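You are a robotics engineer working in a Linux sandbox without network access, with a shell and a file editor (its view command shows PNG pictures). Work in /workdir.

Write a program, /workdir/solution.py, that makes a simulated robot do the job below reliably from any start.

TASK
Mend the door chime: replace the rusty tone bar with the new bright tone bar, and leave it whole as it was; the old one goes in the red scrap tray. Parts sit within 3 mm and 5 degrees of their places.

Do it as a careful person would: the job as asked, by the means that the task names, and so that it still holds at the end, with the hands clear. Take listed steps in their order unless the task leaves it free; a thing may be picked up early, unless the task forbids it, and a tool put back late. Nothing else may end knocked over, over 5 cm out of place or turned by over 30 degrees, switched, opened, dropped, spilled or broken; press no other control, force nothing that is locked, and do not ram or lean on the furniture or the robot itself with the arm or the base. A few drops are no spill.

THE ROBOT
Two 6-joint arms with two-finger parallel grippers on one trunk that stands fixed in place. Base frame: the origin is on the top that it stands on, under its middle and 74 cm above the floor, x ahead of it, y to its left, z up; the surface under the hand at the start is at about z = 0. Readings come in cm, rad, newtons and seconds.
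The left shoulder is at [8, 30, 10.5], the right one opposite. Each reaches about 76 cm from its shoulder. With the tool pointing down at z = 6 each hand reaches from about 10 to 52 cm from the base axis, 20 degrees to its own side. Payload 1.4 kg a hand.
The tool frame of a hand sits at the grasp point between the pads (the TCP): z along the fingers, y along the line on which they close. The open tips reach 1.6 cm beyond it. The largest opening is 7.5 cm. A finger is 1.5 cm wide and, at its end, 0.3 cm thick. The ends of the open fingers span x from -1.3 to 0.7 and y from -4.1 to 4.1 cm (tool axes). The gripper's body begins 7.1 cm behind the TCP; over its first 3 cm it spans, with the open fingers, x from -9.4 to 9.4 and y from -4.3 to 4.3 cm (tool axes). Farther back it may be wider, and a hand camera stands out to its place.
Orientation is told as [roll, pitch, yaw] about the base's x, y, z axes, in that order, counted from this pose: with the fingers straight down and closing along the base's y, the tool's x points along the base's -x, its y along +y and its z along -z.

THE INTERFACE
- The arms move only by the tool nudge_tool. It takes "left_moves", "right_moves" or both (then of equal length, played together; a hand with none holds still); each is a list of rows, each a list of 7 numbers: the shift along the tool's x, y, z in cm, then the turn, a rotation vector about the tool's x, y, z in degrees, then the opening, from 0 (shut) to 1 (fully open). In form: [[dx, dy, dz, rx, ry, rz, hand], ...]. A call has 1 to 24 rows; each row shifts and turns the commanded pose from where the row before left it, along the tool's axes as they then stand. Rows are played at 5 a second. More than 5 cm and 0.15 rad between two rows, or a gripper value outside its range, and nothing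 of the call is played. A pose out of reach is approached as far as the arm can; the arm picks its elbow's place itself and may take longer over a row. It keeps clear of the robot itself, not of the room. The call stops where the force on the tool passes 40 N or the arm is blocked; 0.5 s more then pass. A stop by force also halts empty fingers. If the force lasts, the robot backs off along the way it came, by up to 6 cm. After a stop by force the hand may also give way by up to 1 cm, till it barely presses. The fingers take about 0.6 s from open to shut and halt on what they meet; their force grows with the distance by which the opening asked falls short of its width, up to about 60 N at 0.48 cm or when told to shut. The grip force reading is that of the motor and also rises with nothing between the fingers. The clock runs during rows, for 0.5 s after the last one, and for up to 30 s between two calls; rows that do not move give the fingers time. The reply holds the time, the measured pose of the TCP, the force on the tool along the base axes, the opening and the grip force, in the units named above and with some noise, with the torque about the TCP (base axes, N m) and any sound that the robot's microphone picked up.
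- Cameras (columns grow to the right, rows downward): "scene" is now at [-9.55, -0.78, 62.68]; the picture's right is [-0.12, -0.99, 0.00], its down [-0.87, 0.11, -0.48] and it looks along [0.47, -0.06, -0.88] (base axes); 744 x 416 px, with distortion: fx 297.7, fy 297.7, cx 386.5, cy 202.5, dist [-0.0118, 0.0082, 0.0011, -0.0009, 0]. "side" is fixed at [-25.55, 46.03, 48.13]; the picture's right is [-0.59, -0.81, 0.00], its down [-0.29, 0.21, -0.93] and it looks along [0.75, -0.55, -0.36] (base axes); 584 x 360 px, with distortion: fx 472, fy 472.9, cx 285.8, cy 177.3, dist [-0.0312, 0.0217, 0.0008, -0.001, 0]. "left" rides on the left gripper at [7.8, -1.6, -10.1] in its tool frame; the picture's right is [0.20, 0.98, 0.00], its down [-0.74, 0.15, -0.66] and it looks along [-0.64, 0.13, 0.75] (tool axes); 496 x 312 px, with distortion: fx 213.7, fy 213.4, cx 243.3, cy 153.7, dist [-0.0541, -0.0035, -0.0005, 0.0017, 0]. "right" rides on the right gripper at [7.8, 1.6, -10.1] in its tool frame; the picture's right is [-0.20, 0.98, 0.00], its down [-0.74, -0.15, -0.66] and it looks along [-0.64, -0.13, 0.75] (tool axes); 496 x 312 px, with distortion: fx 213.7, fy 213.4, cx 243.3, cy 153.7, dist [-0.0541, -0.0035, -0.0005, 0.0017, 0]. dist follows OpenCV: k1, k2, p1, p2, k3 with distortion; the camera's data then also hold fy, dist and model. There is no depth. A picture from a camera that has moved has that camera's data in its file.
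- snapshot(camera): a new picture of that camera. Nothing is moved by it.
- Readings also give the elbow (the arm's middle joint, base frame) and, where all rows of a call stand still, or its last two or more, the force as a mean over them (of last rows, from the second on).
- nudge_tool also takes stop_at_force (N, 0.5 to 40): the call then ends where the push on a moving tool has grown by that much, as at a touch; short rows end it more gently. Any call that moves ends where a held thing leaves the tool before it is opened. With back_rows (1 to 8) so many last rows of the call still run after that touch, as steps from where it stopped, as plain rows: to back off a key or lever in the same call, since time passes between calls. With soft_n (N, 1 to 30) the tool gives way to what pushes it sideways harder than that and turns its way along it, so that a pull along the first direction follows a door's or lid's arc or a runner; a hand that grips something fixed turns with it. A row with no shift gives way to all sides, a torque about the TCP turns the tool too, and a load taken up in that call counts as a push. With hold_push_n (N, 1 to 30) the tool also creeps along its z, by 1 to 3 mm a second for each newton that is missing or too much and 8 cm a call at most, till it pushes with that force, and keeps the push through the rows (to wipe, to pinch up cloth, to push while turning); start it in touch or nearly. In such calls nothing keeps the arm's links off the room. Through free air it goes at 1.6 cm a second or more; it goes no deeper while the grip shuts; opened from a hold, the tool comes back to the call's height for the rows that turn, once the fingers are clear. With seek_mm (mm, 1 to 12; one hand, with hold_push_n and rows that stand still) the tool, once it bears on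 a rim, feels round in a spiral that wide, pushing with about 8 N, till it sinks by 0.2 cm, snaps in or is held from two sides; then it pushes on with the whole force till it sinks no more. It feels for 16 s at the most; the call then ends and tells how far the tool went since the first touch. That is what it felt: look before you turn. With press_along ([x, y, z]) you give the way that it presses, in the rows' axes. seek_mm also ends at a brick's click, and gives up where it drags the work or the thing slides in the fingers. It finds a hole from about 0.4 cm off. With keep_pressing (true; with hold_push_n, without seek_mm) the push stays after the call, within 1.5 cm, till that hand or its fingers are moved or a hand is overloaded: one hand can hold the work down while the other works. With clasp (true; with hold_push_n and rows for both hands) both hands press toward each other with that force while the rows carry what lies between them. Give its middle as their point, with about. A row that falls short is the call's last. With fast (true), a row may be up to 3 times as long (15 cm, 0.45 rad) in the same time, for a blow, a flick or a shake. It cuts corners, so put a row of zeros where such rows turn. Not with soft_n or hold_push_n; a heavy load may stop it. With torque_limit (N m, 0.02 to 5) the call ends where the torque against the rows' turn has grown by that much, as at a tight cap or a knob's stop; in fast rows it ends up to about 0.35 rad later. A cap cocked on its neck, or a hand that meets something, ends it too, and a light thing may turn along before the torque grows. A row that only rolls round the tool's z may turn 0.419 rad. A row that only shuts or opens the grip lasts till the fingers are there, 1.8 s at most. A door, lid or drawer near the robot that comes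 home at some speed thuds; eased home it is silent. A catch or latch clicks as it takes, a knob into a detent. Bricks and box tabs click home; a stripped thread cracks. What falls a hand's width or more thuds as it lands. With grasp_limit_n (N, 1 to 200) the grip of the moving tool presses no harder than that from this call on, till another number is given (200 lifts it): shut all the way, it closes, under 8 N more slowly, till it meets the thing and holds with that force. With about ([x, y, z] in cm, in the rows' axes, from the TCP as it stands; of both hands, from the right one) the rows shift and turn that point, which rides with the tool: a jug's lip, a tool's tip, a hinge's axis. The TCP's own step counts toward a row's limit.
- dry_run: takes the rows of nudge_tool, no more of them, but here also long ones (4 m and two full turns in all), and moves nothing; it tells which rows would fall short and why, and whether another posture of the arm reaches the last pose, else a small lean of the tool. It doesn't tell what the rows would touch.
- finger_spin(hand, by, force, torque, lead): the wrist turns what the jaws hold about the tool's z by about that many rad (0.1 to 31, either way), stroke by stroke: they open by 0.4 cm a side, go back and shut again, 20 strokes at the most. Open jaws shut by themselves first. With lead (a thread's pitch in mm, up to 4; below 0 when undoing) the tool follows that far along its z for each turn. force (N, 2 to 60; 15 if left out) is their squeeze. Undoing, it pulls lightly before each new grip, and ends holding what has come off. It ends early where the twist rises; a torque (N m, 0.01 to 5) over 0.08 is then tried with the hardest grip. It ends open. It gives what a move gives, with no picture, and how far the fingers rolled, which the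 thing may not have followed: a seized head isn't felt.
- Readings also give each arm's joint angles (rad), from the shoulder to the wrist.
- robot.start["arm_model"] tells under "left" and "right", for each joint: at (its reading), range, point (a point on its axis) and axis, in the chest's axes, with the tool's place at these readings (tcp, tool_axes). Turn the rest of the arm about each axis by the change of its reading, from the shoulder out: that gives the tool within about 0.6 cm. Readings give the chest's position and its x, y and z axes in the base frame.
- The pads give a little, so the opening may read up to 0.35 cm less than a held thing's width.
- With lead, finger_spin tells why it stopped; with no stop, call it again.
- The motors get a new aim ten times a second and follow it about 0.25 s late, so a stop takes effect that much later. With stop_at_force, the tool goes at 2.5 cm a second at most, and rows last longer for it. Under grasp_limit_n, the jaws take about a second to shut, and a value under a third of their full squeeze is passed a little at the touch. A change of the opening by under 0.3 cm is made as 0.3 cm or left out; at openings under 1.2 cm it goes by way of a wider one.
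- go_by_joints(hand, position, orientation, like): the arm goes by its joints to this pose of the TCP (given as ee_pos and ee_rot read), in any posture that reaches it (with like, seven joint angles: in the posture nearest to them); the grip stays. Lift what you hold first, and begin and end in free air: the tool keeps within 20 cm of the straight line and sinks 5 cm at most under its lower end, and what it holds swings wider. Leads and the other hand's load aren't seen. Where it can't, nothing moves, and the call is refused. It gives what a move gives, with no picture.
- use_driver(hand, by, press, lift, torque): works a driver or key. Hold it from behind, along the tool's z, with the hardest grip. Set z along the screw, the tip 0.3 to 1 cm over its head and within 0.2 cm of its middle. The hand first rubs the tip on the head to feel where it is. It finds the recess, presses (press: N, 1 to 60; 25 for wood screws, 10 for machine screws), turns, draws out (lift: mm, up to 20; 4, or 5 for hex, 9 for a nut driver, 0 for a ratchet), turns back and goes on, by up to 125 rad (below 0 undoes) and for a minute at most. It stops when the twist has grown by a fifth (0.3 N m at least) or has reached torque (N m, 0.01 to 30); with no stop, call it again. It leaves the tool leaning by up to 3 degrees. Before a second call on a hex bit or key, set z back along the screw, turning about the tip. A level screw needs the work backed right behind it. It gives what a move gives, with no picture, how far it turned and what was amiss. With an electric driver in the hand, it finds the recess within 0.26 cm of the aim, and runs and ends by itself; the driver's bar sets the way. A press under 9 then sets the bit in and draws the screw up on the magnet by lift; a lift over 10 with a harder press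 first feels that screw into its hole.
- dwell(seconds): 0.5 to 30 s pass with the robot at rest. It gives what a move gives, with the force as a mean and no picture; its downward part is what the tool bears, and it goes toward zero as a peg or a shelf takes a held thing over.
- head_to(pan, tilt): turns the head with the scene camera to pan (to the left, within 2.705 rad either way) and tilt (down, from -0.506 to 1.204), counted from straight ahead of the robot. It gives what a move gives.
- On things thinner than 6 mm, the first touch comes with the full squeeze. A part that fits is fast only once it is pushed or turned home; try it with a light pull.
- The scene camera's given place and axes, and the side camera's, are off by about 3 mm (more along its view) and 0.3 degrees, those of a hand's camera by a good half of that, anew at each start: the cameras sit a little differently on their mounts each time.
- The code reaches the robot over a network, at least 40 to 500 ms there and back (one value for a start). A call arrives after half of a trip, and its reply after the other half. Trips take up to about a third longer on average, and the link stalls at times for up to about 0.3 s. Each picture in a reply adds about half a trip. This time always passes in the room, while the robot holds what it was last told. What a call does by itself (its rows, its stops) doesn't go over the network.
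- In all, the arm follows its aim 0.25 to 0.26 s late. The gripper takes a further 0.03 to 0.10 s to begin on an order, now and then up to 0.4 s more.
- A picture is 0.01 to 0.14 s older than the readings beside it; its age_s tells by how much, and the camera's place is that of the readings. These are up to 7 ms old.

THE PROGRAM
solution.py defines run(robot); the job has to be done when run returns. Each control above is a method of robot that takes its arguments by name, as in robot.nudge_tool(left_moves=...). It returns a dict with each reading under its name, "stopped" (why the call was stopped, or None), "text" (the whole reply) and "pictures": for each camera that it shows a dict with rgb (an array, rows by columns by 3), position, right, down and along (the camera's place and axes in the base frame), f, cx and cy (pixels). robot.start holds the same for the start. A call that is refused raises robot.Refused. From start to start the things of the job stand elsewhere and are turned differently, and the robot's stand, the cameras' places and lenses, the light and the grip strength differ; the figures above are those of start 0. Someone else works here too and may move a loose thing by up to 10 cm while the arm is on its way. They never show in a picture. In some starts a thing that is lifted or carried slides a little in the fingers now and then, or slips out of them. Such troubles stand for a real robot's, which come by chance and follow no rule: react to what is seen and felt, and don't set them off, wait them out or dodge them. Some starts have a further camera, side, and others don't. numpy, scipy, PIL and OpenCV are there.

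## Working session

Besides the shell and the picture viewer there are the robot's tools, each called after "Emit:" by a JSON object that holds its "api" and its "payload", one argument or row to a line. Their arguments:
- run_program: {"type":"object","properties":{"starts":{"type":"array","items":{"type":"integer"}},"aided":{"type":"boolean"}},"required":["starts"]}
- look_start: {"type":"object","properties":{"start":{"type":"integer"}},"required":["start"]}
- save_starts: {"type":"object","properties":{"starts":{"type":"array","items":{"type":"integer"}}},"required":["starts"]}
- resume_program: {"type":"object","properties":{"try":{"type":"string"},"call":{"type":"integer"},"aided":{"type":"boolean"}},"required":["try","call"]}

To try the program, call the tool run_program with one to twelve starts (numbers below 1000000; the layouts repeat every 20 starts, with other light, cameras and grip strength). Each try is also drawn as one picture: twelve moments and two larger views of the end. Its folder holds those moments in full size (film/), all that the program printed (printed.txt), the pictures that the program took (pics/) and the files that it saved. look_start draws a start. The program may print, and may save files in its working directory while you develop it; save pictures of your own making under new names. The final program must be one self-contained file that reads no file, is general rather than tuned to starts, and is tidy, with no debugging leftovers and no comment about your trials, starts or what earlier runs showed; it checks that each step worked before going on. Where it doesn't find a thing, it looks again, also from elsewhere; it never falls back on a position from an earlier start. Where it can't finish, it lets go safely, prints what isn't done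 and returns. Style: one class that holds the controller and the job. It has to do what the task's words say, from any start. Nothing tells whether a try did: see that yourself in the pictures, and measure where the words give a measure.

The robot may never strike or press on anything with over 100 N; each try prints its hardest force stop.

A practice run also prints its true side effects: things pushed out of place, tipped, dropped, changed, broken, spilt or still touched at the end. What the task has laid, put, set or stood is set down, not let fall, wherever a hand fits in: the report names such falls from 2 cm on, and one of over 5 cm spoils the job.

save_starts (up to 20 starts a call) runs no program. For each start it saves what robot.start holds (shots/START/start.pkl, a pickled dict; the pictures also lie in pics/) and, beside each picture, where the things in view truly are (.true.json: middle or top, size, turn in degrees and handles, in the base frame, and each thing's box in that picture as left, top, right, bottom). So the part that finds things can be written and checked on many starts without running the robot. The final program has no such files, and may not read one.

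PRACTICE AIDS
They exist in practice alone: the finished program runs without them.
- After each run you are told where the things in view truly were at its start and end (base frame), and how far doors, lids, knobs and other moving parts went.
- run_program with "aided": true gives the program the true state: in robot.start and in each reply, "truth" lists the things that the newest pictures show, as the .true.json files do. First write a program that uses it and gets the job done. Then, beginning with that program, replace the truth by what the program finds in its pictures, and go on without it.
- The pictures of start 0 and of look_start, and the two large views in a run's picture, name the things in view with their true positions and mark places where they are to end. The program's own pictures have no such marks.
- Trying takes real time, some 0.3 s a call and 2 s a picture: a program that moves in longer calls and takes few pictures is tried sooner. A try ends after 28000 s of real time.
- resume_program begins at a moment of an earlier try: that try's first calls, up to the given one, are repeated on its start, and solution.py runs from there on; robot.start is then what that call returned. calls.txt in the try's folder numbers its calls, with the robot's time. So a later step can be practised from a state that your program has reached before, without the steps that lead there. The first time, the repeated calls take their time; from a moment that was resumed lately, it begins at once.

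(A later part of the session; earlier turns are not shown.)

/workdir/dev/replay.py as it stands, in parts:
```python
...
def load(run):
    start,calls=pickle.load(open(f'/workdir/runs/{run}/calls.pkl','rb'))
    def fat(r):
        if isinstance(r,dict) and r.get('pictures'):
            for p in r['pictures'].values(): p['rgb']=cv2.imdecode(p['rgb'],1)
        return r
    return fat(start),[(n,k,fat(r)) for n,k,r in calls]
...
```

```bash
cd /workdir && cat dev/replay.py dev/t5.py dev/t3.py dev/forces.py dev/mont.py; ls runs runs/012_start32 runs/012_start32/film; python3 dev/forces.py 011 012
```

```text
"""replay.py RUN call call ... : replays a run with its own solution.py (or CUR=1: the current one) and draws these looks"""
import sys,os,pickle,importlib.util,numpy as np,cv2
sys.path.insert(0,'/workdir/dev'); from draw import *
def load(run):
    start,calls=pickle.load(open(f'/workdir/runs/{run}/calls.pkl','rb'))
    def fat(r):
        if isinstance(r,dict) and r.get('pictures'):
            for p in r['pictures'].values(): p['rgb']=cv2.imdecode(p['rgb'],1)
        return r
    return fat(start),[(n,k,fat(r)) for n,k,r in calls]
def module(path):
    sp=importlib.util.spec_from_file_location('S',path); S=importlib.util.module_from_spec(sp); sp.loader.exec_module(S); return S
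class End(BaseException): pass
class Fake:
    class Refused(Exception): pass
    def __init__(s,run,last): s.start,s.calls=load(run); s.i=0; s.last=last
    def __getattr__(s,name):
        def call(**kw):
            if s.i>=min(len(s.calls),s.last) or s.calls[s.i][0]!=name: raise End()
            s.i+=1; r=s.calls[s.i-1][2]
            if isinstance(r,str): raise s.Refused(r)
            return r
        return call
def replay(run,last=10**6,cur=False):
    S=module('/workdir/solution.py' if cur else f'/workdir/runs/{run}/solution.py'); tap=S.Tap(Fake(run,last)); job=S.Dev(tap); job.keep={}
    try: job.run()
    except End: pass
    except Exception as e: print('ended',repr(e))
    return S,job
if __name__=='__main__':
    run=sys.argv[1]; want=list(map(int,sys.argv[2:])); S,job=replay(run,max(want),os.environ.get('CUR'))
    sc=float(os.environ.get('SC',1.5)); ims=[]
    for n in want:
        v,f=job.keep[n]; im=draw(S,v,[] if os.environ.get('RAW') else f,sc,str(n))
        if os.environ.get('CROP'):
            a=[int(int(x)*sc) for x in os.environ['CROP'].split(',')]; im=im[a[1]:a[3],a[0]:a[2]].copy(); cv2.putText(im,str(n),(3,14),0,.5,(0,255,255))
        ims.append(im)
    grid(ims,int(os.environ.get('NC',2)))
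import sys; sys.path.insert(0,'/workdir/dev')
from replay import *
N=module('/workdir/solution.py')
for run in sys.argv[1:]:
    S=module(f'/workdir/runs/{run}/solution.py'); tap=S.Tap(Fake(run,175)); out=[]
    class D(S.Dev):
        def note(s,kind,*a):
            if kind=='see' and a[0].name=='rusty bar' and (a[2].score>0.6 or s.robot.n<135 and a[2].support==0):
                t,v,f=a; T=v.camera@f.T
                g=np.stack(np.meshgrid([-.5,.5],np.linspace(-.9,.9,13)),-1)*t.plan.high[:2]
                P=N.apply(T,np.dstack([g,np.full(g.shape[:2],t.plan.high[2])]))
                sh=N.colour_share(v,t.plan.colour,P,s.scene(t))
                sunk=(N.top_level(s.scene(t),P)-P[...,2]).max()
                print(run[-2:],s.robot.n,'sc %.2f sup %2.0f'%(f.score,f.support),s.rel(T),'share %.2f n %d sunk %.2f'%(np.nanmean(sh),np.isfinite(sh).sum(),sunk))
    job=D(tap)
    try: job.run()
    except End: pass
import sys,pickle,json,time; sys.path.insert(0,'/workdir/dev')
from replay import *
S=module('/workdir/solution.py')
class R:
    class Refused(Exception): pass
for s in range(20):
    r=R(); r.start=pickle.load(open(f'/workdir/shots/{s}/start.pkl','rb'))
    tr={t['name']:t for t in json.load(open(f'/workdir/shots/{s}/pics/000_scene.true.json'))['things'] if 'centre' in t}
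    t0=time.time(); j=S.ChimeRepair(r); j.prepare(); t1=time.time()
    out=[s,(j.chime[:2,3]-tr['chime cover']['centre'][:2]).round(2),None if j.tray.T is None else (j.tray.T[:3,3]-tr['red scrap tray']['centre']+[0,0,1.5]).round(2),round(t1-t0,1)]
    C=j.chime
    for th,tg in((j.cover,j.cover.parking),(j.keepers[0],j.keepers[0].parking),(j.keepers[1],j.keepers[1].parking),(j.rusty,C@S.pose((-2,26,1.5))),(j.bright,C@S.pose(j.bright.seat))):
        try:
            p=j.plan_grip(th,th.T,tg); out.append('%s%d/%d'%(p.hand[0],round(np.degrees(np.arccos(-p.grip[2,2]))),round(np.degrees(S.yaw_of(p.T)))))
        except RuntimeError as e: out.append('X')
        if th is j.cover: th.T=tg
        if th.small: th.T=tg
    print(*out,round(time.time()-t1,1),tr['chime cover']['centre'][:2])
import sys,re,glob
for d in sorted(sum([glob.glob('runs/'+a+'*') for a in sys.argv[1:]],[])):
    out=[]; last=[]
    for l in open(d+'/log.txt'):
        m=re.search(r' (pull|push) . tip.*F \[(\S+) (\S+) (\S+)\]',l)
        if m: last.append(float(m.group(4)))
        if 'HEARD' in l: out.append(l.split()[-1]+' '+'/'.join('%.0f'%x for x in last[-2:])); last=[]
        if ' gripped ' in l: last=[]
    print(d[5:],' | '.join(out))
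import sys,cv2,numpy as np
out=sys.argv[1]; sc=float(sys.argv[2]); nc=int(sys.argv[3]); fs=sys.argv[4:]
ims=[]
for f in fs:
    i=cv2.imread(f); i=cv2.resize(i,None,fx=sc,fy=sc,interpolation=cv2.INTER_CUBIC)
    cv2.putText(i,f.split('/')[-1][:-4],(4,14),0,0.5,(0,255,255),1); ims.append(i)
H=max(i.shape[0] for i in ims);W=max(i.shape[1] for i in ims)
ims=[cv2.copyMakeBorder(i,0,H-i.shape[0],0,W-i.shape[1],0) for i in ims]
while len(ims)%nc: ims.append(np.zeros_like(ims[0]))
cv2.imwrite(out,np.vstack([np.hstack(ims[j:j+nc]) for j in range(0,len(ims),nc)]))
runs:
002_start0
003_start0
004_start0
004_start6
005_start0
006_start0
007_start0
008_start0
009_start20
009_start26
009_start28
009_start32
010_start20
010_start26
010_start28
010_start32
011_start20
011_start26
011_start28
011_start32
012_start20
012_start22
012_start26
012_start27
012_start28
012_start32

runs/012_start32:
calls.pkl
calls.txt
film
film.png
log.txt
pics
printed.txt
solution.py

runs/012_start32/film:
00_0s.png
01_26s.png
02_43s.png
03_68s.png
04_90s.png
05_110s.png
06_139s.png
07_171s.png
08_212s.png
09_264s.png
10_303s.png
11_366s.png
011_start20 pop -6 | pop -8/-13 | pop -8/-11 | snap 6/12 | snap 8/11 | snap 20/22
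011_start26 pop -5 | pop -9/-15 | pop -4/-8 | snap 8/12 | snap 14/17 | snap 20/23
011_start28 pop -4 | pop -7/-6 | pop -5/-6
011_start32 pop -4/-7 | pop -17/-18 | pop -2/-8 | snap 7/11 | snap 14/15 | snap 15/18
012_start20 pop -5 | pop -9/-12 | pop -3/-8 | snap 22/26 | snap 15/18
012_start22 pop -4 | pop -8/-12 | pop -15/-18 | snap 20/27 | snap 20/26 | snap 8/12
012_start26 pop -6 | pop -10/-16 | pop -5/-9
012_start27 pop -2/-8 | pop -15/-18 | pop -11/-15 | snap 17/24 | snap 10/15 | snap 11/17
012_start28 pop -6 | pop -6/-10 | pop -2/-7 | snap 7/13 | snap 13/15 | snap 10/12
012_start32 pop -4
```

```bash
cd /workdir && sed -n 1,110p runs/012_start32/log.txt | cut -c1-210
```

```text
  0   0.0 see scrap tray sc 0.92 sup 29 at [-1.68 26.10 0.94][0.0 0.7 -0.0] x [0.48 0.11 -0.26][0.0 0.7 -0.3]
  0   0.0 see scrap tray sc 0.30 sup 11 at [-1.85 34.04 1.17][0.9 1.1 0.9] x [0.35 -0.47 -0.03][0.9 1.1 0.6]
  0   0.0 see scrap tray sc 0.51 sup 17 at [-1.94 18.06 1.28][-1.4 1.2 -1.2] x [0.69 0.61 0.08][-1.4 1.2 -1.5]
  1   5.3 move r tip [0.05 -0.10 10.24] lead [-0.04 0.10 -0.08] F [1.3 1.3 1.1] w 5.20 off [0.04 -0.10 0.08]
  2   5.3 look right sc 1.00 sup 352 x [0.48 -0.31 0.05][-1.3 1.4 0.2] g [0.8 0.8 0.8]
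  3   6.8 move r tip [-0.10 0.09 8.23] lead [0.10 -0.10 -0.16] F [-0.2 -1.1 -1.0] w 5.20 off [-0.10 0.10 0.17]
  4   6.8 look right sc 1.00 sup 340 x [0.15 -0.13 -0.01][0.1 0.1 0.3] g [0.8 0.7 0.7]
  5   8.0 settled r tip [0.03 0.03 7.99] lead [0.08 -0.13 -0.08] F [0.2 0.2 0.6] w 4.70 off [0.03 0.03 -0.07]
  6   8.9 sink r tip [0.09 -0.07 7.39] lead [0.03 -0.07 -0.08] F [1.4 0.4 1.1] w 4.70 off [0.09 -0.07 0.90]
  7   9.9 sink r tip [0.10 -0.06 6.82] lead [-0.02 -0.03 -0.11] F [0.2 0.1 1.1] w 4.70 off [0.09 -0.07 0.33]
  8  10.7 sink r tip [0.09 -0.03 6.50] lead [-0.08 -0.01 -0.05] F [1.1 1.0 1.0] w 4.70 off [0.09 -0.04 0.01]
  9  12.1 gripped r tip [0.01 -0.07 6.45] lead [0.00 0.02 -0.00] F [-0.2 -0.4 1.0] w 3.55 
 10  12.1 look right sc 1.00 sup 342 x [-0.04 -0.00 -0.02][-0.1 -0.0 -0.0] g [0.9 0.8 0.8]
 11  13.5 pull r tip [-0.03 -0.14 6.46] lead [0.03 0.04 0.57] F [-2.7 -2.9 -3.9] w 3.55 thing [-0.05 -0.04 2.03][-0.2 0.2 0.0] 
 12   HEARD pop
 12  14.4 pull r tip [0.09 -0.08 7.23] lead [-0.09 -0.01 0.41] F [0.0 -0.6 -1.6] w 3.55 thing [0.08 0.01 2.80][-0.2 0.1 -0.1] 
 13  15.2 move r tip [-0.03 -0.24 7.27] lead [0.03 0.12 0.55] F [-2.3 -1.1 -2.7] w 3.55 thing [-0.07 -0.15 2.84][-0.4 0.5 -0.2] off [-0.02 -0.11 -0.56]
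 14  19.8 move r tip [-17.91 1.78 4.90] lead [0.09 -0.02 0.22] F [-0.2 0.5 -0.3] w 3.55 thing [-17.97 1.88 0.48][-0.2 0.7 0.2] off [-0.08 0.03 -0.22]
 15  19.8 look right sc 0.94 sup 115 x [0.21 -0.04 0.12][-0.1 0.0 -0.1] g [0.8 0.7 0.7]
 15  19.8 see cover sc 1.00 sup 327 at [-17.97 2.06 0.61][0.1 0.4 0.2] x [0.03 0.07 -0.02][0.3 -0.2 0.0]
 16  21.0 sink r tip [-17.97 1.74 4.52] lead [0.19 0.03 0.34] F [-0.6 0.7 -1.9] w 3.55 thing [-17.99 1.90 0.07][-0.0 0.5 0.1] off [-0.13 0.04 1.07]
 17  21.9 sink r tip [-17.88 1.77 4.45] lead [0.21 -0.03 0.01] F [-0.5 -2.0 -2.2] w 3.55 thing [-17.88 1.94 0.00][0.0 0.2 0.3] off [-0.05 0.07 1.00]
 18  22.7 sink r tip [-17.85 1.75 4.44] lead [0.21 -0.05 -0.38] F [0.6 1.8 4.6] w 3.55 thing [-17.85 1.93 -0.01][0.1 0.2 0.3] off [-0.02 0.04 0.99]
 19  23.4 sink r tip [-17.84 1.75 4.42] lead [0.21 -0.08 -0.76] F [0.6 2.9 7.3] w 3.55 thing [-17.84 1.93 -0.03][0.1 0.2 0.3] off [-0.01 0.04 0.97]
 23  26.9 look right sc 0.94 sup 142 x [0.08 -0.08 -0.01][-0.0 -0.0 0.0] g [0.8 0.7 0.7]
 23  26.9 see cover sc 1.00 sup 318 at [-17.93 1.89 0.05][0.1 0.1 0.5] x [-0.05 -0.03 0.05][0.1 0.1 0.1]
 24  29.9 move r tip [-4.12 3.96 7.91] lead [0.17 -0.00 -0.03] F [-0.1 0.1 1.0] w 3.25 off [-0.13 -0.03 0.03]
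 25  29.9 look right sc 0.94 sup 177 x [-0.05 0.03 0.05][-0.1 -0.1 0.0] g [0.8 0.8 0.8]
 26  31.3 move r tip [-4.02 4.05 6.01] lead [0.01 -0.01 -0.25] F [-0.3 -0.5 0.2] w 3.25 off [-0.03 0.05 0.23]
 27  31.3 look right sc 0.96 sup 187 x [0.01 -0.02 0.01][-0.1 -0.1 0.1] g [0.8 0.8 0.8]
 28  32.4 settled r tip [-3.98 4.04 5.88] lead [0.00 -0.05 -0.32] F [0.5 0.3 1.0] w 2.65 off [0.01 0.04 0.09]
 29  33.4 sink r tip [-4.01 3.95 5.20] lead [0.03 0.01 -0.25] F [-0.8 -0.7 -0.4] w 2.65 off [-0.01 -0.04 0.92]
 30  34.4 sink r tip [-3.97 4.00 4.61] lead [0.01 -0.00 -0.26] F [1.2 0.7 -0.3] w 2.65 off [0.02 -0.00 0.32]
 31  35.1 sink r tip [-3.89 3.98 4.35] lead [-0.09 0.02 -0.26] F [0.0 0.0 0.9] w 2.65 off [0.11 -0.02 0.06]
 32  36.1 gripped r tip [-3.99 4.02 4.37] lead [-0.00 -0.02 -0.28] F [-0.3 -0.9 1.0] w 1.50 
 33  36.1 look right sc 0.97 sup 166 x [-0.00 -0.02 0.03][-0.1 -0.1 0.1] g [0.8 0.8 0.8]
 34  37.4 pull r tip [-4.02 3.99 4.42] lead [0.01 -0.00 0.29] F [-0.7 -0.8 -3.2] w 1.50 thing [-4.02 3.98 3.93][-0.0 0.1 0.0] 
 35  38.5 pull r tip [-4.04 3.97 4.45] lead [0.02 0.01 0.85] F [-0.3 -0.6 -3.6] w 1.50 thing [-4.04 3.96 3.95][-0.4 0.4 0.0] 
 36  39.5 pull r tip [-4.06 3.92 4.47] lead [0.03 0.05 1.42] F [-1.7 -0.4 -8.6] w 1.50 thing [-4.06 3.90 3.97][-0.8 0.8 0.2] 
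 37  40.7 pull r tip [-4.08 3.88 4.49] lead [0.04 0.08 1.99] F [-0.7 -0.9 -10.1] w 1.50 thing [-4.09 3.86 3.99][-1.1 1.2 0.1] 
 38  41.8 pull r tip [-4.09 3.88 4.51] lead [0.04 0.07 2.56] F [-0.3 -0.6 -12.8] w 1.50 thing [-4.10 3.86 4.02][-1.4 1.6 0.2] 
 39  42.8 pull r tip [-4.15 3.90 4.54] lead [0.09 0.04 3.12] F [0.0 -1.5 -16.3] w 1.50 thing [-4.16 3.88 4.05][-1.7 2.0 0.2] 
 40  43.8 pull r tip [-4.12 3.90 4.70] lead [0.05 0.03 3.56] F [-0.6 -1.5 -15.1] w 1.50 thing [-4.14 3.87 4.20][-2.1 2.4 0.3] 
 41  44.8 pull r tip [-4.06 3.88 4.92] lead [-0.01 0.04 3.93] F [-0.2 -1.1 -15.9] w 1.50 thing [-4.09 3.85 4.42][-2.5 2.7 0.3] 
 42  45.7 pull r tip [-4.05 3.86 5.20] lead [-0.03 0.05 4.24] F [-0.2 -1.3 -19.2] w 1.50 thing [-4.08 3.83 4.70][-2.7 3.0 0.3] 
 43  47.7 move r tip [-4.07 3.95 4.56] lead [0.02 0.02 1.55] F [1.2 1.9 -3.6] w 1.50 thing [-4.09 3.93 4.07][-1.4 1.7 0.3] off [-0.02 -0.02 -1.58]
 44  50.1 move r tip [-3.92 4.27 4.62] lead [3.71 3.61 -1.07] F [-4.8 -4.5 -2.4] w 1.55 thing [-3.99 4.19 4.13][-7.8 7.5 -0.8] off [-3.73 -3.60 0.90]
 45  50.1 look right sc 0.90 sup 139 x [-0.28 -0.12 -0.05][0.1 -0.5 0.1] g [0.8 0.7 0.7]
 45  50.1 see keeper sc 0.70 sup 9 at [-4.10 3.84 4.14][-8.3 7.7 -0.7] x [0.02 0.00 0.05][-0.0 -0.0 0.0]
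 46  52.6 sink r tip [0.66 7.10 4.78] lead [-1.95 -0.20 -0.61] F [-4.8 -6.1 -4.5] w 1.48 thing [0.65 7.02 4.34][-6.9 3.7 -2.6] off [0.78 -0.83 2.83]
 47  53.5 sink r tip [0.61 7.13 4.76] lead [-2.44 0.35 -0.99] F [-0.5 -6.2 -0.9] w 1.48 thing [0.60 7.06 4.32][-7.2 3.5 -2.4] off [0.72 -0.79 2.81]
 48  54.6 sink r tip [0.56 7.16 4.75] lead [-2.88 0.85 -1.38] F [-1.3 -8.1 -1.5] w 1.48 thing [0.55 7.08 4.31][-8.1 2.7 -2.2] off [0.65 -0.74 2.80]
 52  59.1 look right sc 0.20 sup 32 x [0.02 0.11 -0.06][-0.0 -0.1 -0.0] g [0.8 0.7 0.7]
 52  59.1 see keeper sc 0.43 sup 16 at [0.61 7.34 2.50][0.0 0.0 -0.9] x [-0.17 0.20 0.00][0.0 0.0 -0.0]
 52  59.1 MISHAP the keeper is not where it was set down
 54  62.4 move r tip [2.42 10.17 13.99] lead [-2.42 -2.34 -1.55] F [1.7 2.1 1.4] w 3.75 off [2.51 2.41 1.81]
 55  64.9 move r tip [0.96 0.35 13.82] lead [-0.13 -0.21 0.19] F [0.9 -0.2 0.7] w 7.45 off [0.14 0.21 -0.18]
 56  64.9 look right sc 0.29 sup 52 x [0.01 -0.08 0.01][0.1 0.0 -0.0] g [0.8 0.7 0.7]
 56  64.9 see keeper sc 0.76 sup 26 at [1.25 7.90 2.50][0.0 0.0 0.3] x [0.08 -0.03 0.00][0.0 0.0 -0.0]
 56  64.9 see keeper sc 0.45 sup 14 at [10.33 6.61 1.20][0.0 0.0 0.1] x [0.15 -0.17 0.00][0.0 0.0 -0.2]
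 56  64.9 see keeper sc 0.40 sup 14 at [3.89 0.91 3.90][-0.0 -0.0 0.3] x [-0.13 -0.04 0.00][-0.0 -0.0 0.0]
 56  64.9 see keeper sc 0.51 sup 14 at [0.16 16.04 1.19][-0.0 0.0 0.3] x [0.02 -0.69 -0.01][-0.0 0.0 -0.0]
 57  68.0 move r tip [1.25 7.98 6.71] lead [0.01 -0.06 -0.17] F [-1.0 -1.0 -1.2] w 3.23 off [-0.01 0.06 0.18]
 58  68.0 look right sc 0.25 sup 44 x [-0.10 -0.09 0.14][-0.0 -0.1 -0.1] g [0.8 0.8 0.8]
 58  68.0 see keeper sc 0.50 sup 19 at [0.11 7.83 2.50][0.0 0.0 0.3] x [-1.15 -0.06 0.00][-0.0 0.0 0.0]
 58  68.0 see keeper sc 0.35 sup 13 at [9.70 6.22 1.20][-0.0 -0.0 0.6] x [0.03 -0.33 -0.00][-0.0 -0.0 0.3]
 58  68.0 see keeper sc 0.50 sup 19 at [0.11 7.83 2.50][-0.0 0.0 0.3] x [-0.15 0.14 0.00][-0.0 0.0 0.0]
 58  68.0 see keeper sc 0.66 sup 13 at [-11.23 10.26 0.01][0.0 -0.0 0.3] x [-0.28 0.22 0.01][0.0 -0.0 0.0]
 58  68.0 see keeper sc 0.33 sup 13 at [9.68 6.19 1.21][-0.0 -0.0 0.1] x [0.81 0.64 0.01][-0.0 -0.0 -0.2]
 59  72.3 move r tip [-4.11 -21.37 11.40] lead [-0.38 -0.26 0.25] F [0.3 0.2 0.1] w 3.23 off [0.40 0.26 -0.23]
 60  72.3 look scene sc 0.36 sup 56 x [-0.33 -0.90 -0.20][0.9 -0.2 -0.3] g [1.3 1.3 1.3]
 60  72.3 see keeper sc 1.00 sup 30 at [2.34 6.52 2.50][-0.0 -0.0 0.3] x [0.17 -0.09 0.00][-0.0 -0.0 -0.0]
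 60  72.3 see keeper sc 0.48 sup 14 at [38.84 12.50 0.01][-0.0 0.0 0.3] x [0.71 0.30 0.01][-0.0 0.0 0.0]
 60  72.3 see keeper sc 0.81 sup 20 at [2.44 1.58 3.89][-0.0 -0.0 0.3] x [-0.95 -0.03 -0.01][-0.0 -0.0 0.0]
 60  72.3 see keeper sc 0.77 sup 23 at [9.00 -3.80 1.91][0.0 0.0 0.3] x [0.58 -0.04 0.01][0.0 0.0 0.0]
 61  78.7 move r tip [2.60 6.69 7.07] lead [-0.24 -0.13 -0.33] F [1.2 1.4 0.6] w 3.23 off [0.25 0.14 0.37]
 62  78.7 look right sc 0.28 sup 48 x [-0.11 -0.38 -0.29][-0.7 -1.0 0.4] g [0.8 0.9 0.9]
 62  78.7 see keeper sc 0.43 sup 17 at [1.96 6.98 2.50][-0.0 -0.0 0.3] x [-0.37 0.46 -0.00][0.0 -0.0 0.0]
 62  78.7 see keeper sc 0.88 sup 37 at [1.85 7.04 3.93][-0.0 -0.0 -0.4] x [-1.08 0.13 0.03][-0.0 -0.0 -0.7]
 62  78.7 see keeper sc 0.29 sup 10 at [0.23 -7.12 2.53][0.0 -0.0 0.5] x [1.02 -1.03 0.03][0.0 -0.0 0.2]
 62  78.7 see keeper sc 0.34 sup 11 at [1.61 -7.00 2.49][0.0 -0.0 0.3] x [-0.40 0.09 -0.01][0.0 -0.0 0.0]
 62  78.7 see keeper sc 0.00 sup 0 at [1.99 -3.08 2.50][-0.0 0.0 0.3] x [0.00 0.00 0.00][0.0 0.0 0.0]
 63  83.9 move r tip [1.97 7.07 8.10] lead [-0.09 -0.02 -0.13] F [-1.8 -0.2 -0.5] w 3.23 off [0.10 0.02 0.15]
 64  83.9 look right sc 0.27 sup 45 x [-0.04 -0.04 -0.01][0.0 -0.1 -0.0] g [0.8 0.8 0.8]
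 64  83.9 see keeper sc 0.90 sup 36 at [0.95 6.72 3.93][-0.0 -0.0 -0.0] x [-0.90 -0.33 -0.00][0.0 0.0 0.4]
 65  85.4 move r tip [1.24 6.71 5.72] lead [-0.28 0.01 0.14] F [2.6 1.9 0.6] w 3.23 off [0.29 -0.01 -0.14]
 66  85.4 look right sc 0.19 sup 34 x [-0.06 0.05 -0.10][0.0 -0.1 -0.0] g [0.7 0.6 0.6]
 66  85.4 see keeper sc 0.87 sup 35 at [0.86 6.96 3.93][-0.0 -0.0 0.0] x [-0.09 0.25 0.00][0.0 0.0 0.0]
 69  88.6 settled r tip [0.73 7.02 5.74] lead [-0.08 0.04 0.42] F [-0.8 -0.6 0.2] w 2.73 off [-0.13 0.06 -0.12]
 70  89.6 sink r tip [0.90 7.19 5.61] lead [-0.14 -0.15 -0.04] F [2.0 1.5 0.8] w 2.73 off [0.03 0.22 1.25]
 71  90.5 sink r tip [0.86 7.03 4.94] lead [-0.12 -0.15 0.03] F [0.6 1.0 -0.2] w 2.73 off [-0.01 0.06 0.58]
 72  91.3 sink r tip [0.78 6.98 4.39] lead [-0.04 -0.14 0.11] F [0.3 0.9 0.0] w 2.73 off [-0.08 0.01 0.04]
 73  92.7 gripped r tip [0.91 7.00 4.55] lead [-0.16 -0.16 -0.04] F [1.2 -0.2 0.7] w 1.50 
 74  92.7 look right sc 0.16 sup 29 x [-0.01 0.02 -0.03][0.0 -0.1 -0.0] g [0.7 0.6 0.6]
 74  92.7 see keeper sc 0.86 sup 12 at [0.92 6.84 3.93][-0.0 -0.0 0.0] x [0.05 -0.12 -0.00][-0.0 -0.0 -0.0]
 75  94.4 move r tip [0.79 7.14 4.50] lead [-0.75 1.06 -0.69] F [2.0 -1.2 3.9] w 1.50 thing [0.80 6.97 3.88][-1.4 -1.1 -0.4] off [0.75 -1.08 0.68]
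 76  94.4 look right sc 0.17 sup 30 x [-0.02 0.12 -0.04][-0.1 -0.1 -0.0] g [0.7 0.6 0.6]
 76  94.4 see keeper sc 0.70 sup 9 at [0.79 6.90 4.00][-1.4 -1.1 -0.4] x [0.00 0.00 0.11][0.0 0.0 -0.0]
 77  96.0 sink r tip [0.73 7.21 4.48] lead [-1.19 1.74 -1.07] F [3.0 -2.5 4.3] w 1.50 thing [0.75 7.04 3.98][-2.2 -2.1 -1.0] off [0.66 -0.98 2.48]
 78  96.9 sink r tip [0.71 7.24 4.45] lead [-1.61 2.38 -1.44] F [3.2 -5.5 4.9] w 1.50 thing [0.73 7.06 3.95][-3.1 -3.1 -1.6] off [0.62 -0.92 2.44]
 79  97.9 sink r tip [0.73 7.28 4.41] lead [-2.04 2.97 -1.80] F [3.8 -5.3 7.2] w 1.52 thing [0.76 7.09 3.91][-3.9 -3.9 -1.9] off [0.61 -0.87 2.40]
 83 102.0 look right sc 0.23 sup 38 x [-0.01 0.08 -0.06][0.0 -0.1 -0.0] g [0.7 0.7 0.7]
 83 102.0 see keeper sc 0.38 sup 15 at [0.45 6.79 2.50][0.0 0.0 -0.6] x [-0.39 -0.20 -0.00][0.0 0.0 0.0]
 83 102.0 MISHAP the keeper is not where it was set down
 85 104.9 move r tip [0.24 8.34 11.14] lead [-0.07 -0.07 -0.13] F [0.1 0.2 -0.7] w 3.80 off [0.07 0.07 0.14]
 86 106.8 move r tip [1.21 0.13 13.87] lead [-0.32 -0.14 0.14] F [1.7 1.8 0.8] w 7.50 off [0.32 0.15 -0.13]
 87 106.8 look right sc 0.27 sup 49 x [0.01 -0.06 0.03][0.1 0.0 0.0] g [0.8 0.8 0.8]
 87 106.8 see keeper sc 0.67 sup 23 at [1.22 7.95 2.50][0.0 0.0 0.3] x [-0.01 -0.04 0.00][0.0 0.0 0.0]
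 87 106.8 see keeper sc 0.45 sup 14 at [10.24 6.67 1.20][0.0 0.0 0.2] x [0.20 0.03 0.00][0.0 0.0 -0.1]
 87 106.8 see keeper sc 0.48 sup 11 at [-10.54 1.28 -0.00][0.0 -0.0 0.3] x [0.19 -0.24 -0.00][0.0 -0.0 0.0]
```

```bash
cd /workdir && python3 dev/mont.py /tmp/a.png 1.0 2 runs/012_start32/film/02_43s.png runs/012_start26/film/11_*.png; ls runs/012_start26/pics | tail -30; python3 -c "
import json
d=json.load(open('shots/12/pics/000_scene.true.json'))
for t in d['things']: print(t)"
```

```text
294_right.json
294_right.png
296_right.json
296_right.png
299_right.json
299_right.png
302_left.json
302_left.png
307_right.json
307_right.png
309_scene.json
309_scene.png
311_right.json
311_right.png
313_right.json
313_right.png
315_right.json
315_right.png
317_right.json
317_right.png
320_right.json
320_right.png
323_left.json
323_left.png
326_right.json
326_right.png
328_right.json
328_right.png
331_left.json
331_left.png
{'name': 'bright tone bar', 'centre': [36.9, -33.5, 2.2], 'size': [13.5, 2.2, 0.3], 'yaw': -90.0, 'tilt': 0, 'foot_top_z': [2.0, 2.3], 'box': [486, 243, 539, 250]}
{'name': 'chime cover', 'centre': [39.4, -8.0, 4.8], 'size': [20.0, 13.0, 5.6], 'yaw': -90.0, 'tilt': 0, 'foot_top_z': [2.0, 7.6], 'box': [377, 212, 458, 260]}
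{'name': 'red scrap tray', 'top': [37.4, 18.0, 1.5], 'size': [16.2, 10.2], 'yaw': -90.0}
{'name': 'red scrap tray', 'centre': [37.4, 18.0, 2.7], 'size': [17.0, 11.0, 3.0], 'yaw': -90.0, 'tilt': 0, 'foot_top_z': [1.2, 4.2], 'box': [277, 225, 350, 265]}
{'name': 'chime test plate', 'centre': [39.4, -8.0, 3.1], 'size': [29.0, 17.0, 3.8], 'yaw': -90.0, 'tilt': 0, 'foot_top_z': [1.2, 5.0], 'box': [359, 217, 475, 269]}
{'name': 'chime repair board', 'centre': [43.4, -8.0, 1.0], 'size': [70.0, 26.5, 2.0], 'yaw': -90.0, 'tilt': 0, 'foot_top_z': [0.0, 2.0], 'box': [277, 197, 557, 274]}
{'name': 'orange crew t-shirt', 'centre': [49.1, -56.1, 4.6], 'corners': [[59.3, -46.6, 1.5], [39.6, -48.1, 0.5], [37.4, -60.7, 1.0], [57.8, -64.8, 6.8]], 'top_z': 14.1, 'own_corners': [[53.4, -46.3, 0.2], [51.5, -49.5, 0.2], [45.1, -46.5, 3.1], [46.5, -46.6, 0.4]], 'lies_open': 0.12, 'neck': [47.0, -62.0, 7.9], 'box': [536, 170, 617, 242]}
{'name': 'door chime leaflet', 'centre': [67.3, -8.0, 13.3], 'size': [42.0, 19.3, 26.5], 'yaw': -90.0, 'tilt': 0, 'foot_top_z': [0.0, 26.5], 'box': [339, 95, 485, 197]}
```

View /workdir/runs/012_start22/film.png

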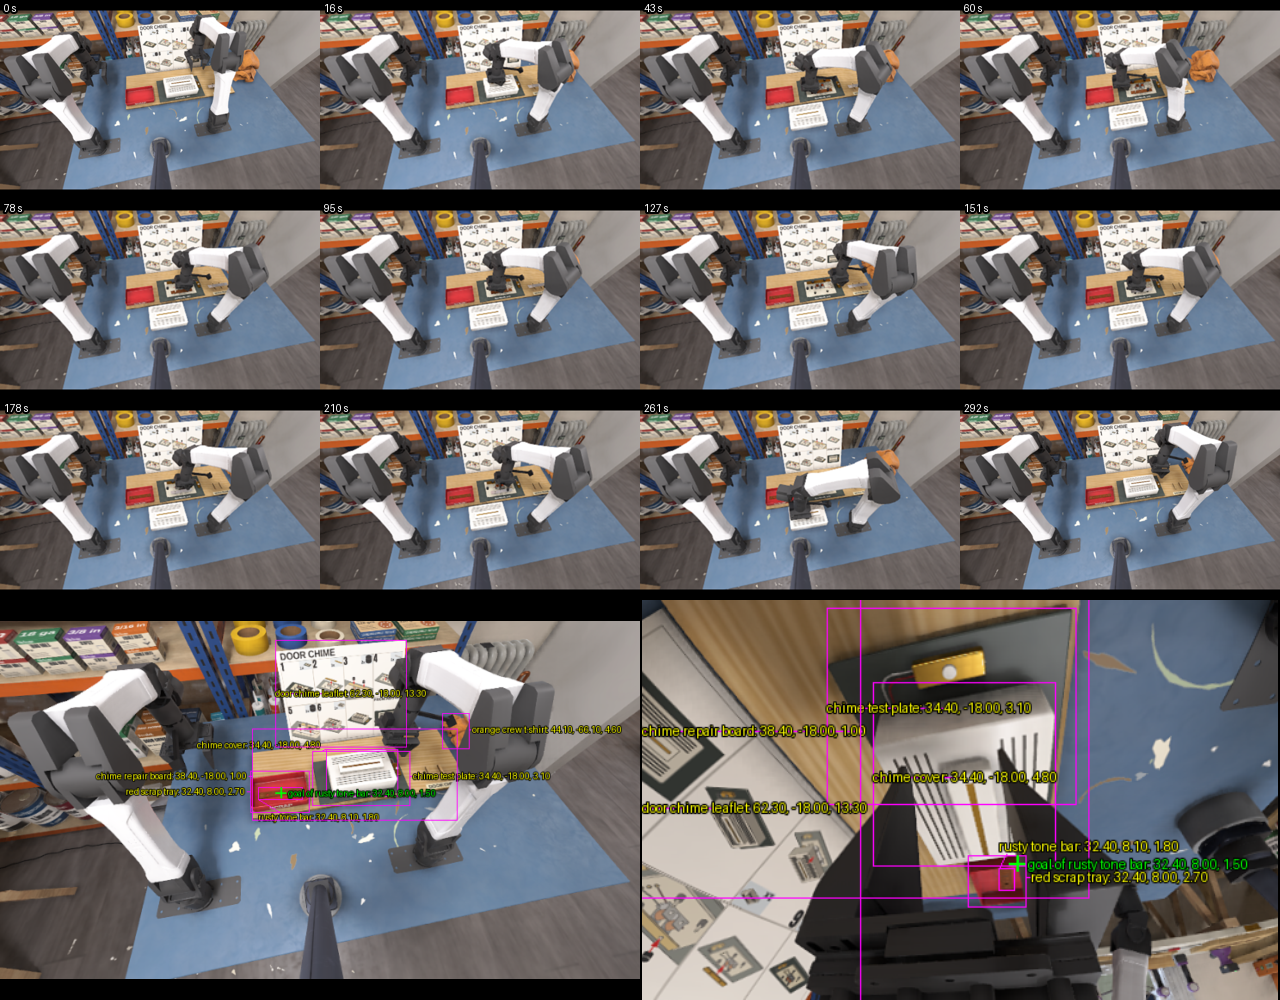

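```bash
cd /workdir && grep -n -E "MISHAP|HEARD|STOP" runs/012_start26/log.txt | head -30; sed -n '/slipped/,$p' runs/012_start26/log.txt | head -70 | cut -c1-170
```

```text
16: 13   HEARD pop
42: 39   HEARD pop
68: 67   HEARD pop
95: 94   STOP stopped in row 11 (right hand): the held thing left the tool; the commanded pose is now the measured one
96: 94  99.7 MISHAP the rusty bar slipped out of the fingers
145:133   STOP stopped in row 6 (right hand): the held thing left the tool; the commanded pose is now the measured one
146:133 146.1 MISHAP the bright bar slipped out of the fingers
202:180   STOP stopped in row 11 (right hand): the held thing left the tool; the commanded pose is now the measured one
203:180 195.0 MISHAP the keeper slipped out of the fingers
275:207 241.2 MISHAP the keeper is nowhere to be seen
348:235 291.4 MISHAP the keeper is nowhere to be seen
428:265 347.5 MISHAP the keeper is nowhere to be seen
501:293 396.4 MISHAP the keeper is nowhere to be seen
 94  99.7 MISHAP the rusty bar slipped out of the fingers
 96 102.3 move r tip [-3.19 13.11 8.94] lead [0.02 0.07 0.34] F [0.4 0.0 -0.6] w 1.11 off [-0.02 -0.08 -0.34]
 97 104.6 move r tip [-3.34 6.41 13.69] lead [0.13 -0.14 0.31] F [-0.9 -0.7 -0.4] w 7.50 off [-0.13 0.14 -0.31]
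 98 104.6 look right sc 0.94 sup 116 x [0.07 -0.12 -0.05][0.1 0.0 0.0] g [1.0 1.0 1.1]
 98 104.6 see rusty bar sc 0.82 sup 34 at [-3.00 10.37 2.17][-4.7 -0.5 10.4] x [0.01 0.19 0.27][-4.7 -0.1 0.3]
 98 104.6 see rusty bar sc 0.82 sup 19 at [-3.49 12.92 2.07][-1.8 -0.1 11.1] x [0.01 -0.80 0.17][-1.8 0.1 1.1]
 98 104.6 see rusty bar sc 0.66 sup 23 at [-2.28 6.45 2.53][1.5 0.8 11.8] x [-0.00 -0.23 0.03][1.5 0.7 1.8]
 98 104.6 see rusty bar sc 0.57 sup 12 at [-1.63 3.22 2.32][0.9 0.2 11.2] x [-0.23 -0.10 -0.18][0.9 0.0 -3.8]
 99 108.8 move r tip [0.58 -17.05 11.89] lead [-0.27 0.08 -0.28] F [0.3 0.2 0.3] w 7.50 off [0.37 -0.15 0.32]
100 113.4 move l tip [-2.93 10.46 5.58] lead [-0.06 -0.09 -0.23] F [-1.1 0.6 -1.0] w 3.79 off [0.06 0.09 0.23]
101 113.4 look left sc 0.93 sup 95 x [0.82 0.34 0.37][3.7 1.8 -1.4] g [0.9 0.9 0.9]
101 113.4 see rusty bar sc 0.89 sup 47 at [-3.05 10.04 2.50][-6.5 -0.4 10.2] x [-0.11 -0.31 0.33][-1.8 0.3 -0.2]
102 115.0 move l tip [-3.03 9.95 3.88] lead [-0.00 0.10 -0.29] F [0.6 -0.5 0.6] w 3.79 off [0.00 -0.10 0.30]
103 115.0 look left sc 0.86 sup 80 x [-0.08 0.15 -0.02][-0.1 0.1 -0.2] g [0.8 0.8 0.7]
103 115.0 see rusty bar sc 0.90 sup 51 at [-3.08 10.13 2.49][-6.7 -0.4 10.0] x [-0.01 0.10 -0.01][-0.2 0.0 -0.1]
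104 116.2 settled l tip [-3.15 10.13 3.50] lead [0.08 0.09 -0.21] F [-1.5 -0.2 0.0] w 3.30 off [-0.07 -0.01 -0.06]
105 117.2 sink l tip [-2.89 10.20 3.01] lead [-0.09 0.03 -0.32] F [0.7 -0.2 0.0] w 3.30 off [0.18 0.06 0.51]
106 118.0 sink l tip [-3.01 10.20 2.55] lead [-0.08 -0.02 -0.26] F [0.2 -0.4 0.5] w 3.30 off [0.07 0.06 0.05]
107 119.1 gripped l tip [-3.04 10.18 2.50] lead [-0.05 -0.00 -0.21] F [-0.5 -0.1 0.7] w 2.09 
108 119.1 look left sc 0.98 sup 89 x [-0.04 0.05 -0.01][-0.1 0.1 -0.1] g [0.7 0.7 0.6]
108 119.1 see rusty bar sc 0.76 sup 22 at [-3.01 10.13 2.49][-6.7 -0.4 9.8] x [0.07 -0.01 -0.00][0.0 0.0 -0.2]
109 123.1 move l tip [-2.35 25.55 5.01] lead [0.02 0.02 0.18] F [1.2 -0.1 -0.9] w 2.09 thing [-2.35 25.48 5.02][0.5 0.3 1.7] off [0.03 -0.03 -0.16]
110 123.1 look left sc 0.87 sup 31 x [0.15 -0.08 0.37][0.4 0.6 -0.1] g [0.6 0.7 0.7]
110 123.1 see rusty bar sc 0.67 sup 30 at [-2.16 25.55 5.39][-0.3 -0.1 1.7] x [0.03 -0.02 0.03][-0.3 0.0 -0.1]
110 123.1 see scrap tray sc 1.00 sup 69 at [-2.17 25.87 1.03][0.3 -1.8 0.1] x [0.19 0.40 -0.06][-1.7 -0.7 -1.3]
111 124.5 move l tip [-2.31 26.01 2.76] lead [0.10 -0.04 -0.10] F [0.1 0.0 -0.3] w 2.09 thing [-2.28 25.91 2.80][0.3 0.2 0.3] off [-0.11 0.04 0.08]
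112 124.5 look left sc 0.76 sup 14 x [0.01 -0.01 0.01][0.0 0.0 0.0] g [0.6 0.8 0.7]
112 124.5 see rusty bar sc 0.61 sup 27 at [-2.25 25.90 2.74][0.5 0.3 0.3] x [0.03 -0.04 0.02][-0.3 0.0 0.0]
113 125.7 sink l tip [-2.18 26.02 2.32] lead [0.05 -0.06 -0.06] F [-1.0 0.0 -0.8] w 2.09 thing [-2.15 25.91 2.35][0.3 0.1 0.4] off [0.03 0.04 2.03]
114 126.5 sink l tip [-2.18 26.00 2.00] lead [0.04 -0.08 -0.14] F [-0.3 0.2 -0.4] w 2.09 thing [-2.16 25.89 2.03][0.3 0.2 0.3] off [0.02 0.02 1.71]
115 127.3 sink l tip [-2.12 25.93 1.98] lead [-0.04 -0.02 -0.51] F [-0.3 -0.1 2.0] w 2.09 thing [-2.09 25.82 2.01][0.2 -0.0 0.3] off [0.08 -0.05 1.68]
116 128.1 sink l tip [-2.09 25.94 1.96] lead [-0.12 0.00 -0.89] F [-0.7 1.4 5.8] w 2.09 thing [-2.06 25.83 1.99][0.0 -0.0 0.4] off [0.11 -0.04 1.67]
117 128.9 sink l tip [-2.10 25.90 1.95] lead [-0.18 0.06 -1.27] F [0.0 2.2 10.0] w 2.09 thing [-2.07 25.79 1.98][-0.2 -0.3 0.5] off [0.09 -0.07 1.65]
121 132.4 look left sc 0.65 sup 17 x [0.02 -0.01 0.01][0.0 0.1 0.0] g [0.7 0.8 0.7]
121 132.4 see rusty bar sc 0.59 sup 34 at [-1.99 25.75 1.55][-0.3 -0.1 0.8] x [0.09 -0.05 0.23][-0.3 -0.0 0.3]
122 135.3 move l tip [-0.16 42.18 11.21] lead [0.10 0.14 0.02] F [-1.3 0.4 -0.6] w 3.29 off [-0.10 -0.14 -0.03]
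123 137.9 move r tip [-2.40 -25.39 4.98] lead [-0.10 -0.11 -0.13] F [-0.1 1.2 0.1] w 3.79 off [0.10 0.11 0.13]
124 137.9 look right sc 0.90 sup 10 x [-0.00 0.04 0.00][-0.0 0.0 0.0] g [0.9 0.9 0.9]
124 137.9 see bright bar sc 0.96 sup 63 at [-2.60 -25.63 2.14][-1.6 -0.3 -0.2] x [-0.10 -0.12 0.14][-1.6 -0.3 -0.2]
125 139.2 move r tip [-2.56 -25.71 3.13] lead [-0.03 0.08 -0.24] F [-0.7 0.0 0.2] w 3.79 off [0.03 -0.08 0.24]
126 139.2 look right sc 0.92 sup 10 x [0.04 0.04 0.00][-0.1 0.1 0.0] g [1.0 1.0 1.1]
126 139.2 see bright bar sc 0.99 sup 76 at [-2.60 -25.55 2.13][-1.6 -0.4 -0.0] x [-0.00 0.08 -0.01][-0.0 -0.0 0.2]
127 140.4 settled r tip [-2.55 -25.65 2.89] lead [-0.07 0.16 -0.21] F [0.1 0.3 -0.6] w 3.30 off [0.04 -0.10 0.00]
128 141.4 sink r tip [-2.58 -25.63 2.33] lead [-0.07 0.21 -0.25] F [-0.7 0.6 -0.3] w 3.30 off [0.01 -0.08 0.51]
129 142.2 sink r tip [-2.57 -25.47 1.93] lead [-0.09 0.10 -0.26] F [-0.4 0.1 -0.2] w 3.30 off [0.02 0.08 0.11]
130 143.1 sink r tip [-2.56 -25.48 1.73] lead [-0.12 0.05 -0.21] F [0.0 -0.4 -0.5] w 3.30 off [0.04 0.07 -0.09]
131 144.1 gripped r tip [-2.60 -25.52 1.68] lead [-0.08 0.09 -0.16] F [0.6 -0.7 1.4] w 2.11 
132 144.1 look right sc 0.78 sup 9 x [-0.00 0.04 0.01][-0.0 0.0 0.0] g [0.9 0.9 1.0]
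132 144.1 see bright bar sc 0.96 sup 52 at [-2.55 -25.56 2.13][-1.5 -0.3 -0.3] x [0.05 -0.02 -0.01][0.1 0.0 -0.3]
133   STOP stopped in row 6 (right hand): the held thing left the tool; the commanded pose is now the measured one
133 146.1 MISHAP the bright bar slipped out of the fingers
135 149.1 move r tip [-3.02 -19.95 7.47] lead [0.09 0.02 0.25] F [-0.3 -0.2 -0.5] w 1.11 off [-0.09 -0.02 -0.25]
136 151.3 move r tip [-2.94 -26.76 13.88] lead [0.00 -0.17 0.12] F [0.1 -0.6 0.1] w 7.50 off [-0.00 0.16 -0.12]
137 151.3 look right sc 0.89 sup 50 x [0.21 0.02 0.00][-0.1 0.4 0.1] g [0.9 0.9 1.0]
137 151.3 see bright bar sc 0.98 sup 48 at [-2.39 -23.43 2.49][-3.2 -0.8 -0.3] x [-0.12 -0.41 0.49][-3.2 -0.8 -0.3]
137 151.3 see bright bar sc 0.98 sup 48 at [-2.39 -23.43 2.46][-3.0 -0.9 -0.3] x [-0.11 3.11 1.26][-3.0 -0.9 -0.3]
137 151.3 see bright bar sc 0.72 sup 34 at [-2.38 -20.44 2.32][-2.9 -0.7 -0.2] x [-0.10 -0.94 1.12][-2.9 -0.7 -0.3]
137 151.3 see bright bar sc 0.66 sup 23 at [-2.39 -30.70 2.21][2.8 -0.9 -0.1] x [-0.12 -0.65 1.01][2.8 -0.9 -0.1]
138 154.2 move r tip [-2.32 -23.55 5.60] lead [-0.07 0.02 -0.27] F [-0.6 -0.9 0.0] w 3.79 off [0.06 -0.09 0.25]
139 154.2 look right sc 1.00 sup 11 x [0.00 0.01 -0.00][-0.0 0.0 -0.0] g [0.9 0.9 1.0]
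139 154.2 see bright bar sc 0.98 sup 64 at [-2.44 -23.39 2.24][-2.1 -0.7 -0.4] x [-0.05 0.04 -0.25][1.1 0.1 -0.1]
140 155.8 move r tip [-2.36 -23.40 3.29] lead [-0.06 -0.01 -0.29] F [1.0 0.1 1.3] w 3.79 off [0.06 0.01 0.29]
141 155.8 look right sc 0.98 sup 9 x [-0.00 0.04 0.03][-0.1 0.0 -0.0] g [0.8 0.8 0.9]
141 155.8 see bright bar sc 0.98 sup 74 at [-2.47 -23.34 2.14][-1.7 -0.7 -0.3] x [-0.04 0.05 -0.10][0.4 0.0 0.1]
142 156.9 settled r tip [-2.45 -23.38 2.83] lead [-0.07 0.02 -0.19] F [-1.4 0.2 0.1] w 3.30 off [0.02 -0.04 -0.06]
143 157.9 sink r tip [-2.46 -23.38 2.30] lead [-0.08 0.05 -0.26] F [-0.5 0.7 0.1] w 3.30 off [0.01 -0.04 0.87]
144 158.9 sink r tip [-2.45 -23.33 2.08] lead [-0.10 0.03 -0.64] F [0.7 0.7 5.7] w 3.30 off [0.02 0.01 0.65]
145 160.0 sink r tip [-2.45 -23.33 2.06] lead [-0.11 0.02 -1.14] F [0.2 0.7 11.0] w 3.30 off [0.02 0.01 0.63]
147 162.0 gripped r tip [-2.69 -23.33 2.10] lead [0.14 -0.01 -0.21] F [0.7 -0.2 1.5] w 2.09 
148 162.0 look right sc 0.90 sup 11 x [-0.00 0.03 0.01][-0.1 0.1 -0.0] g [0.9 0.9 0.9]
```

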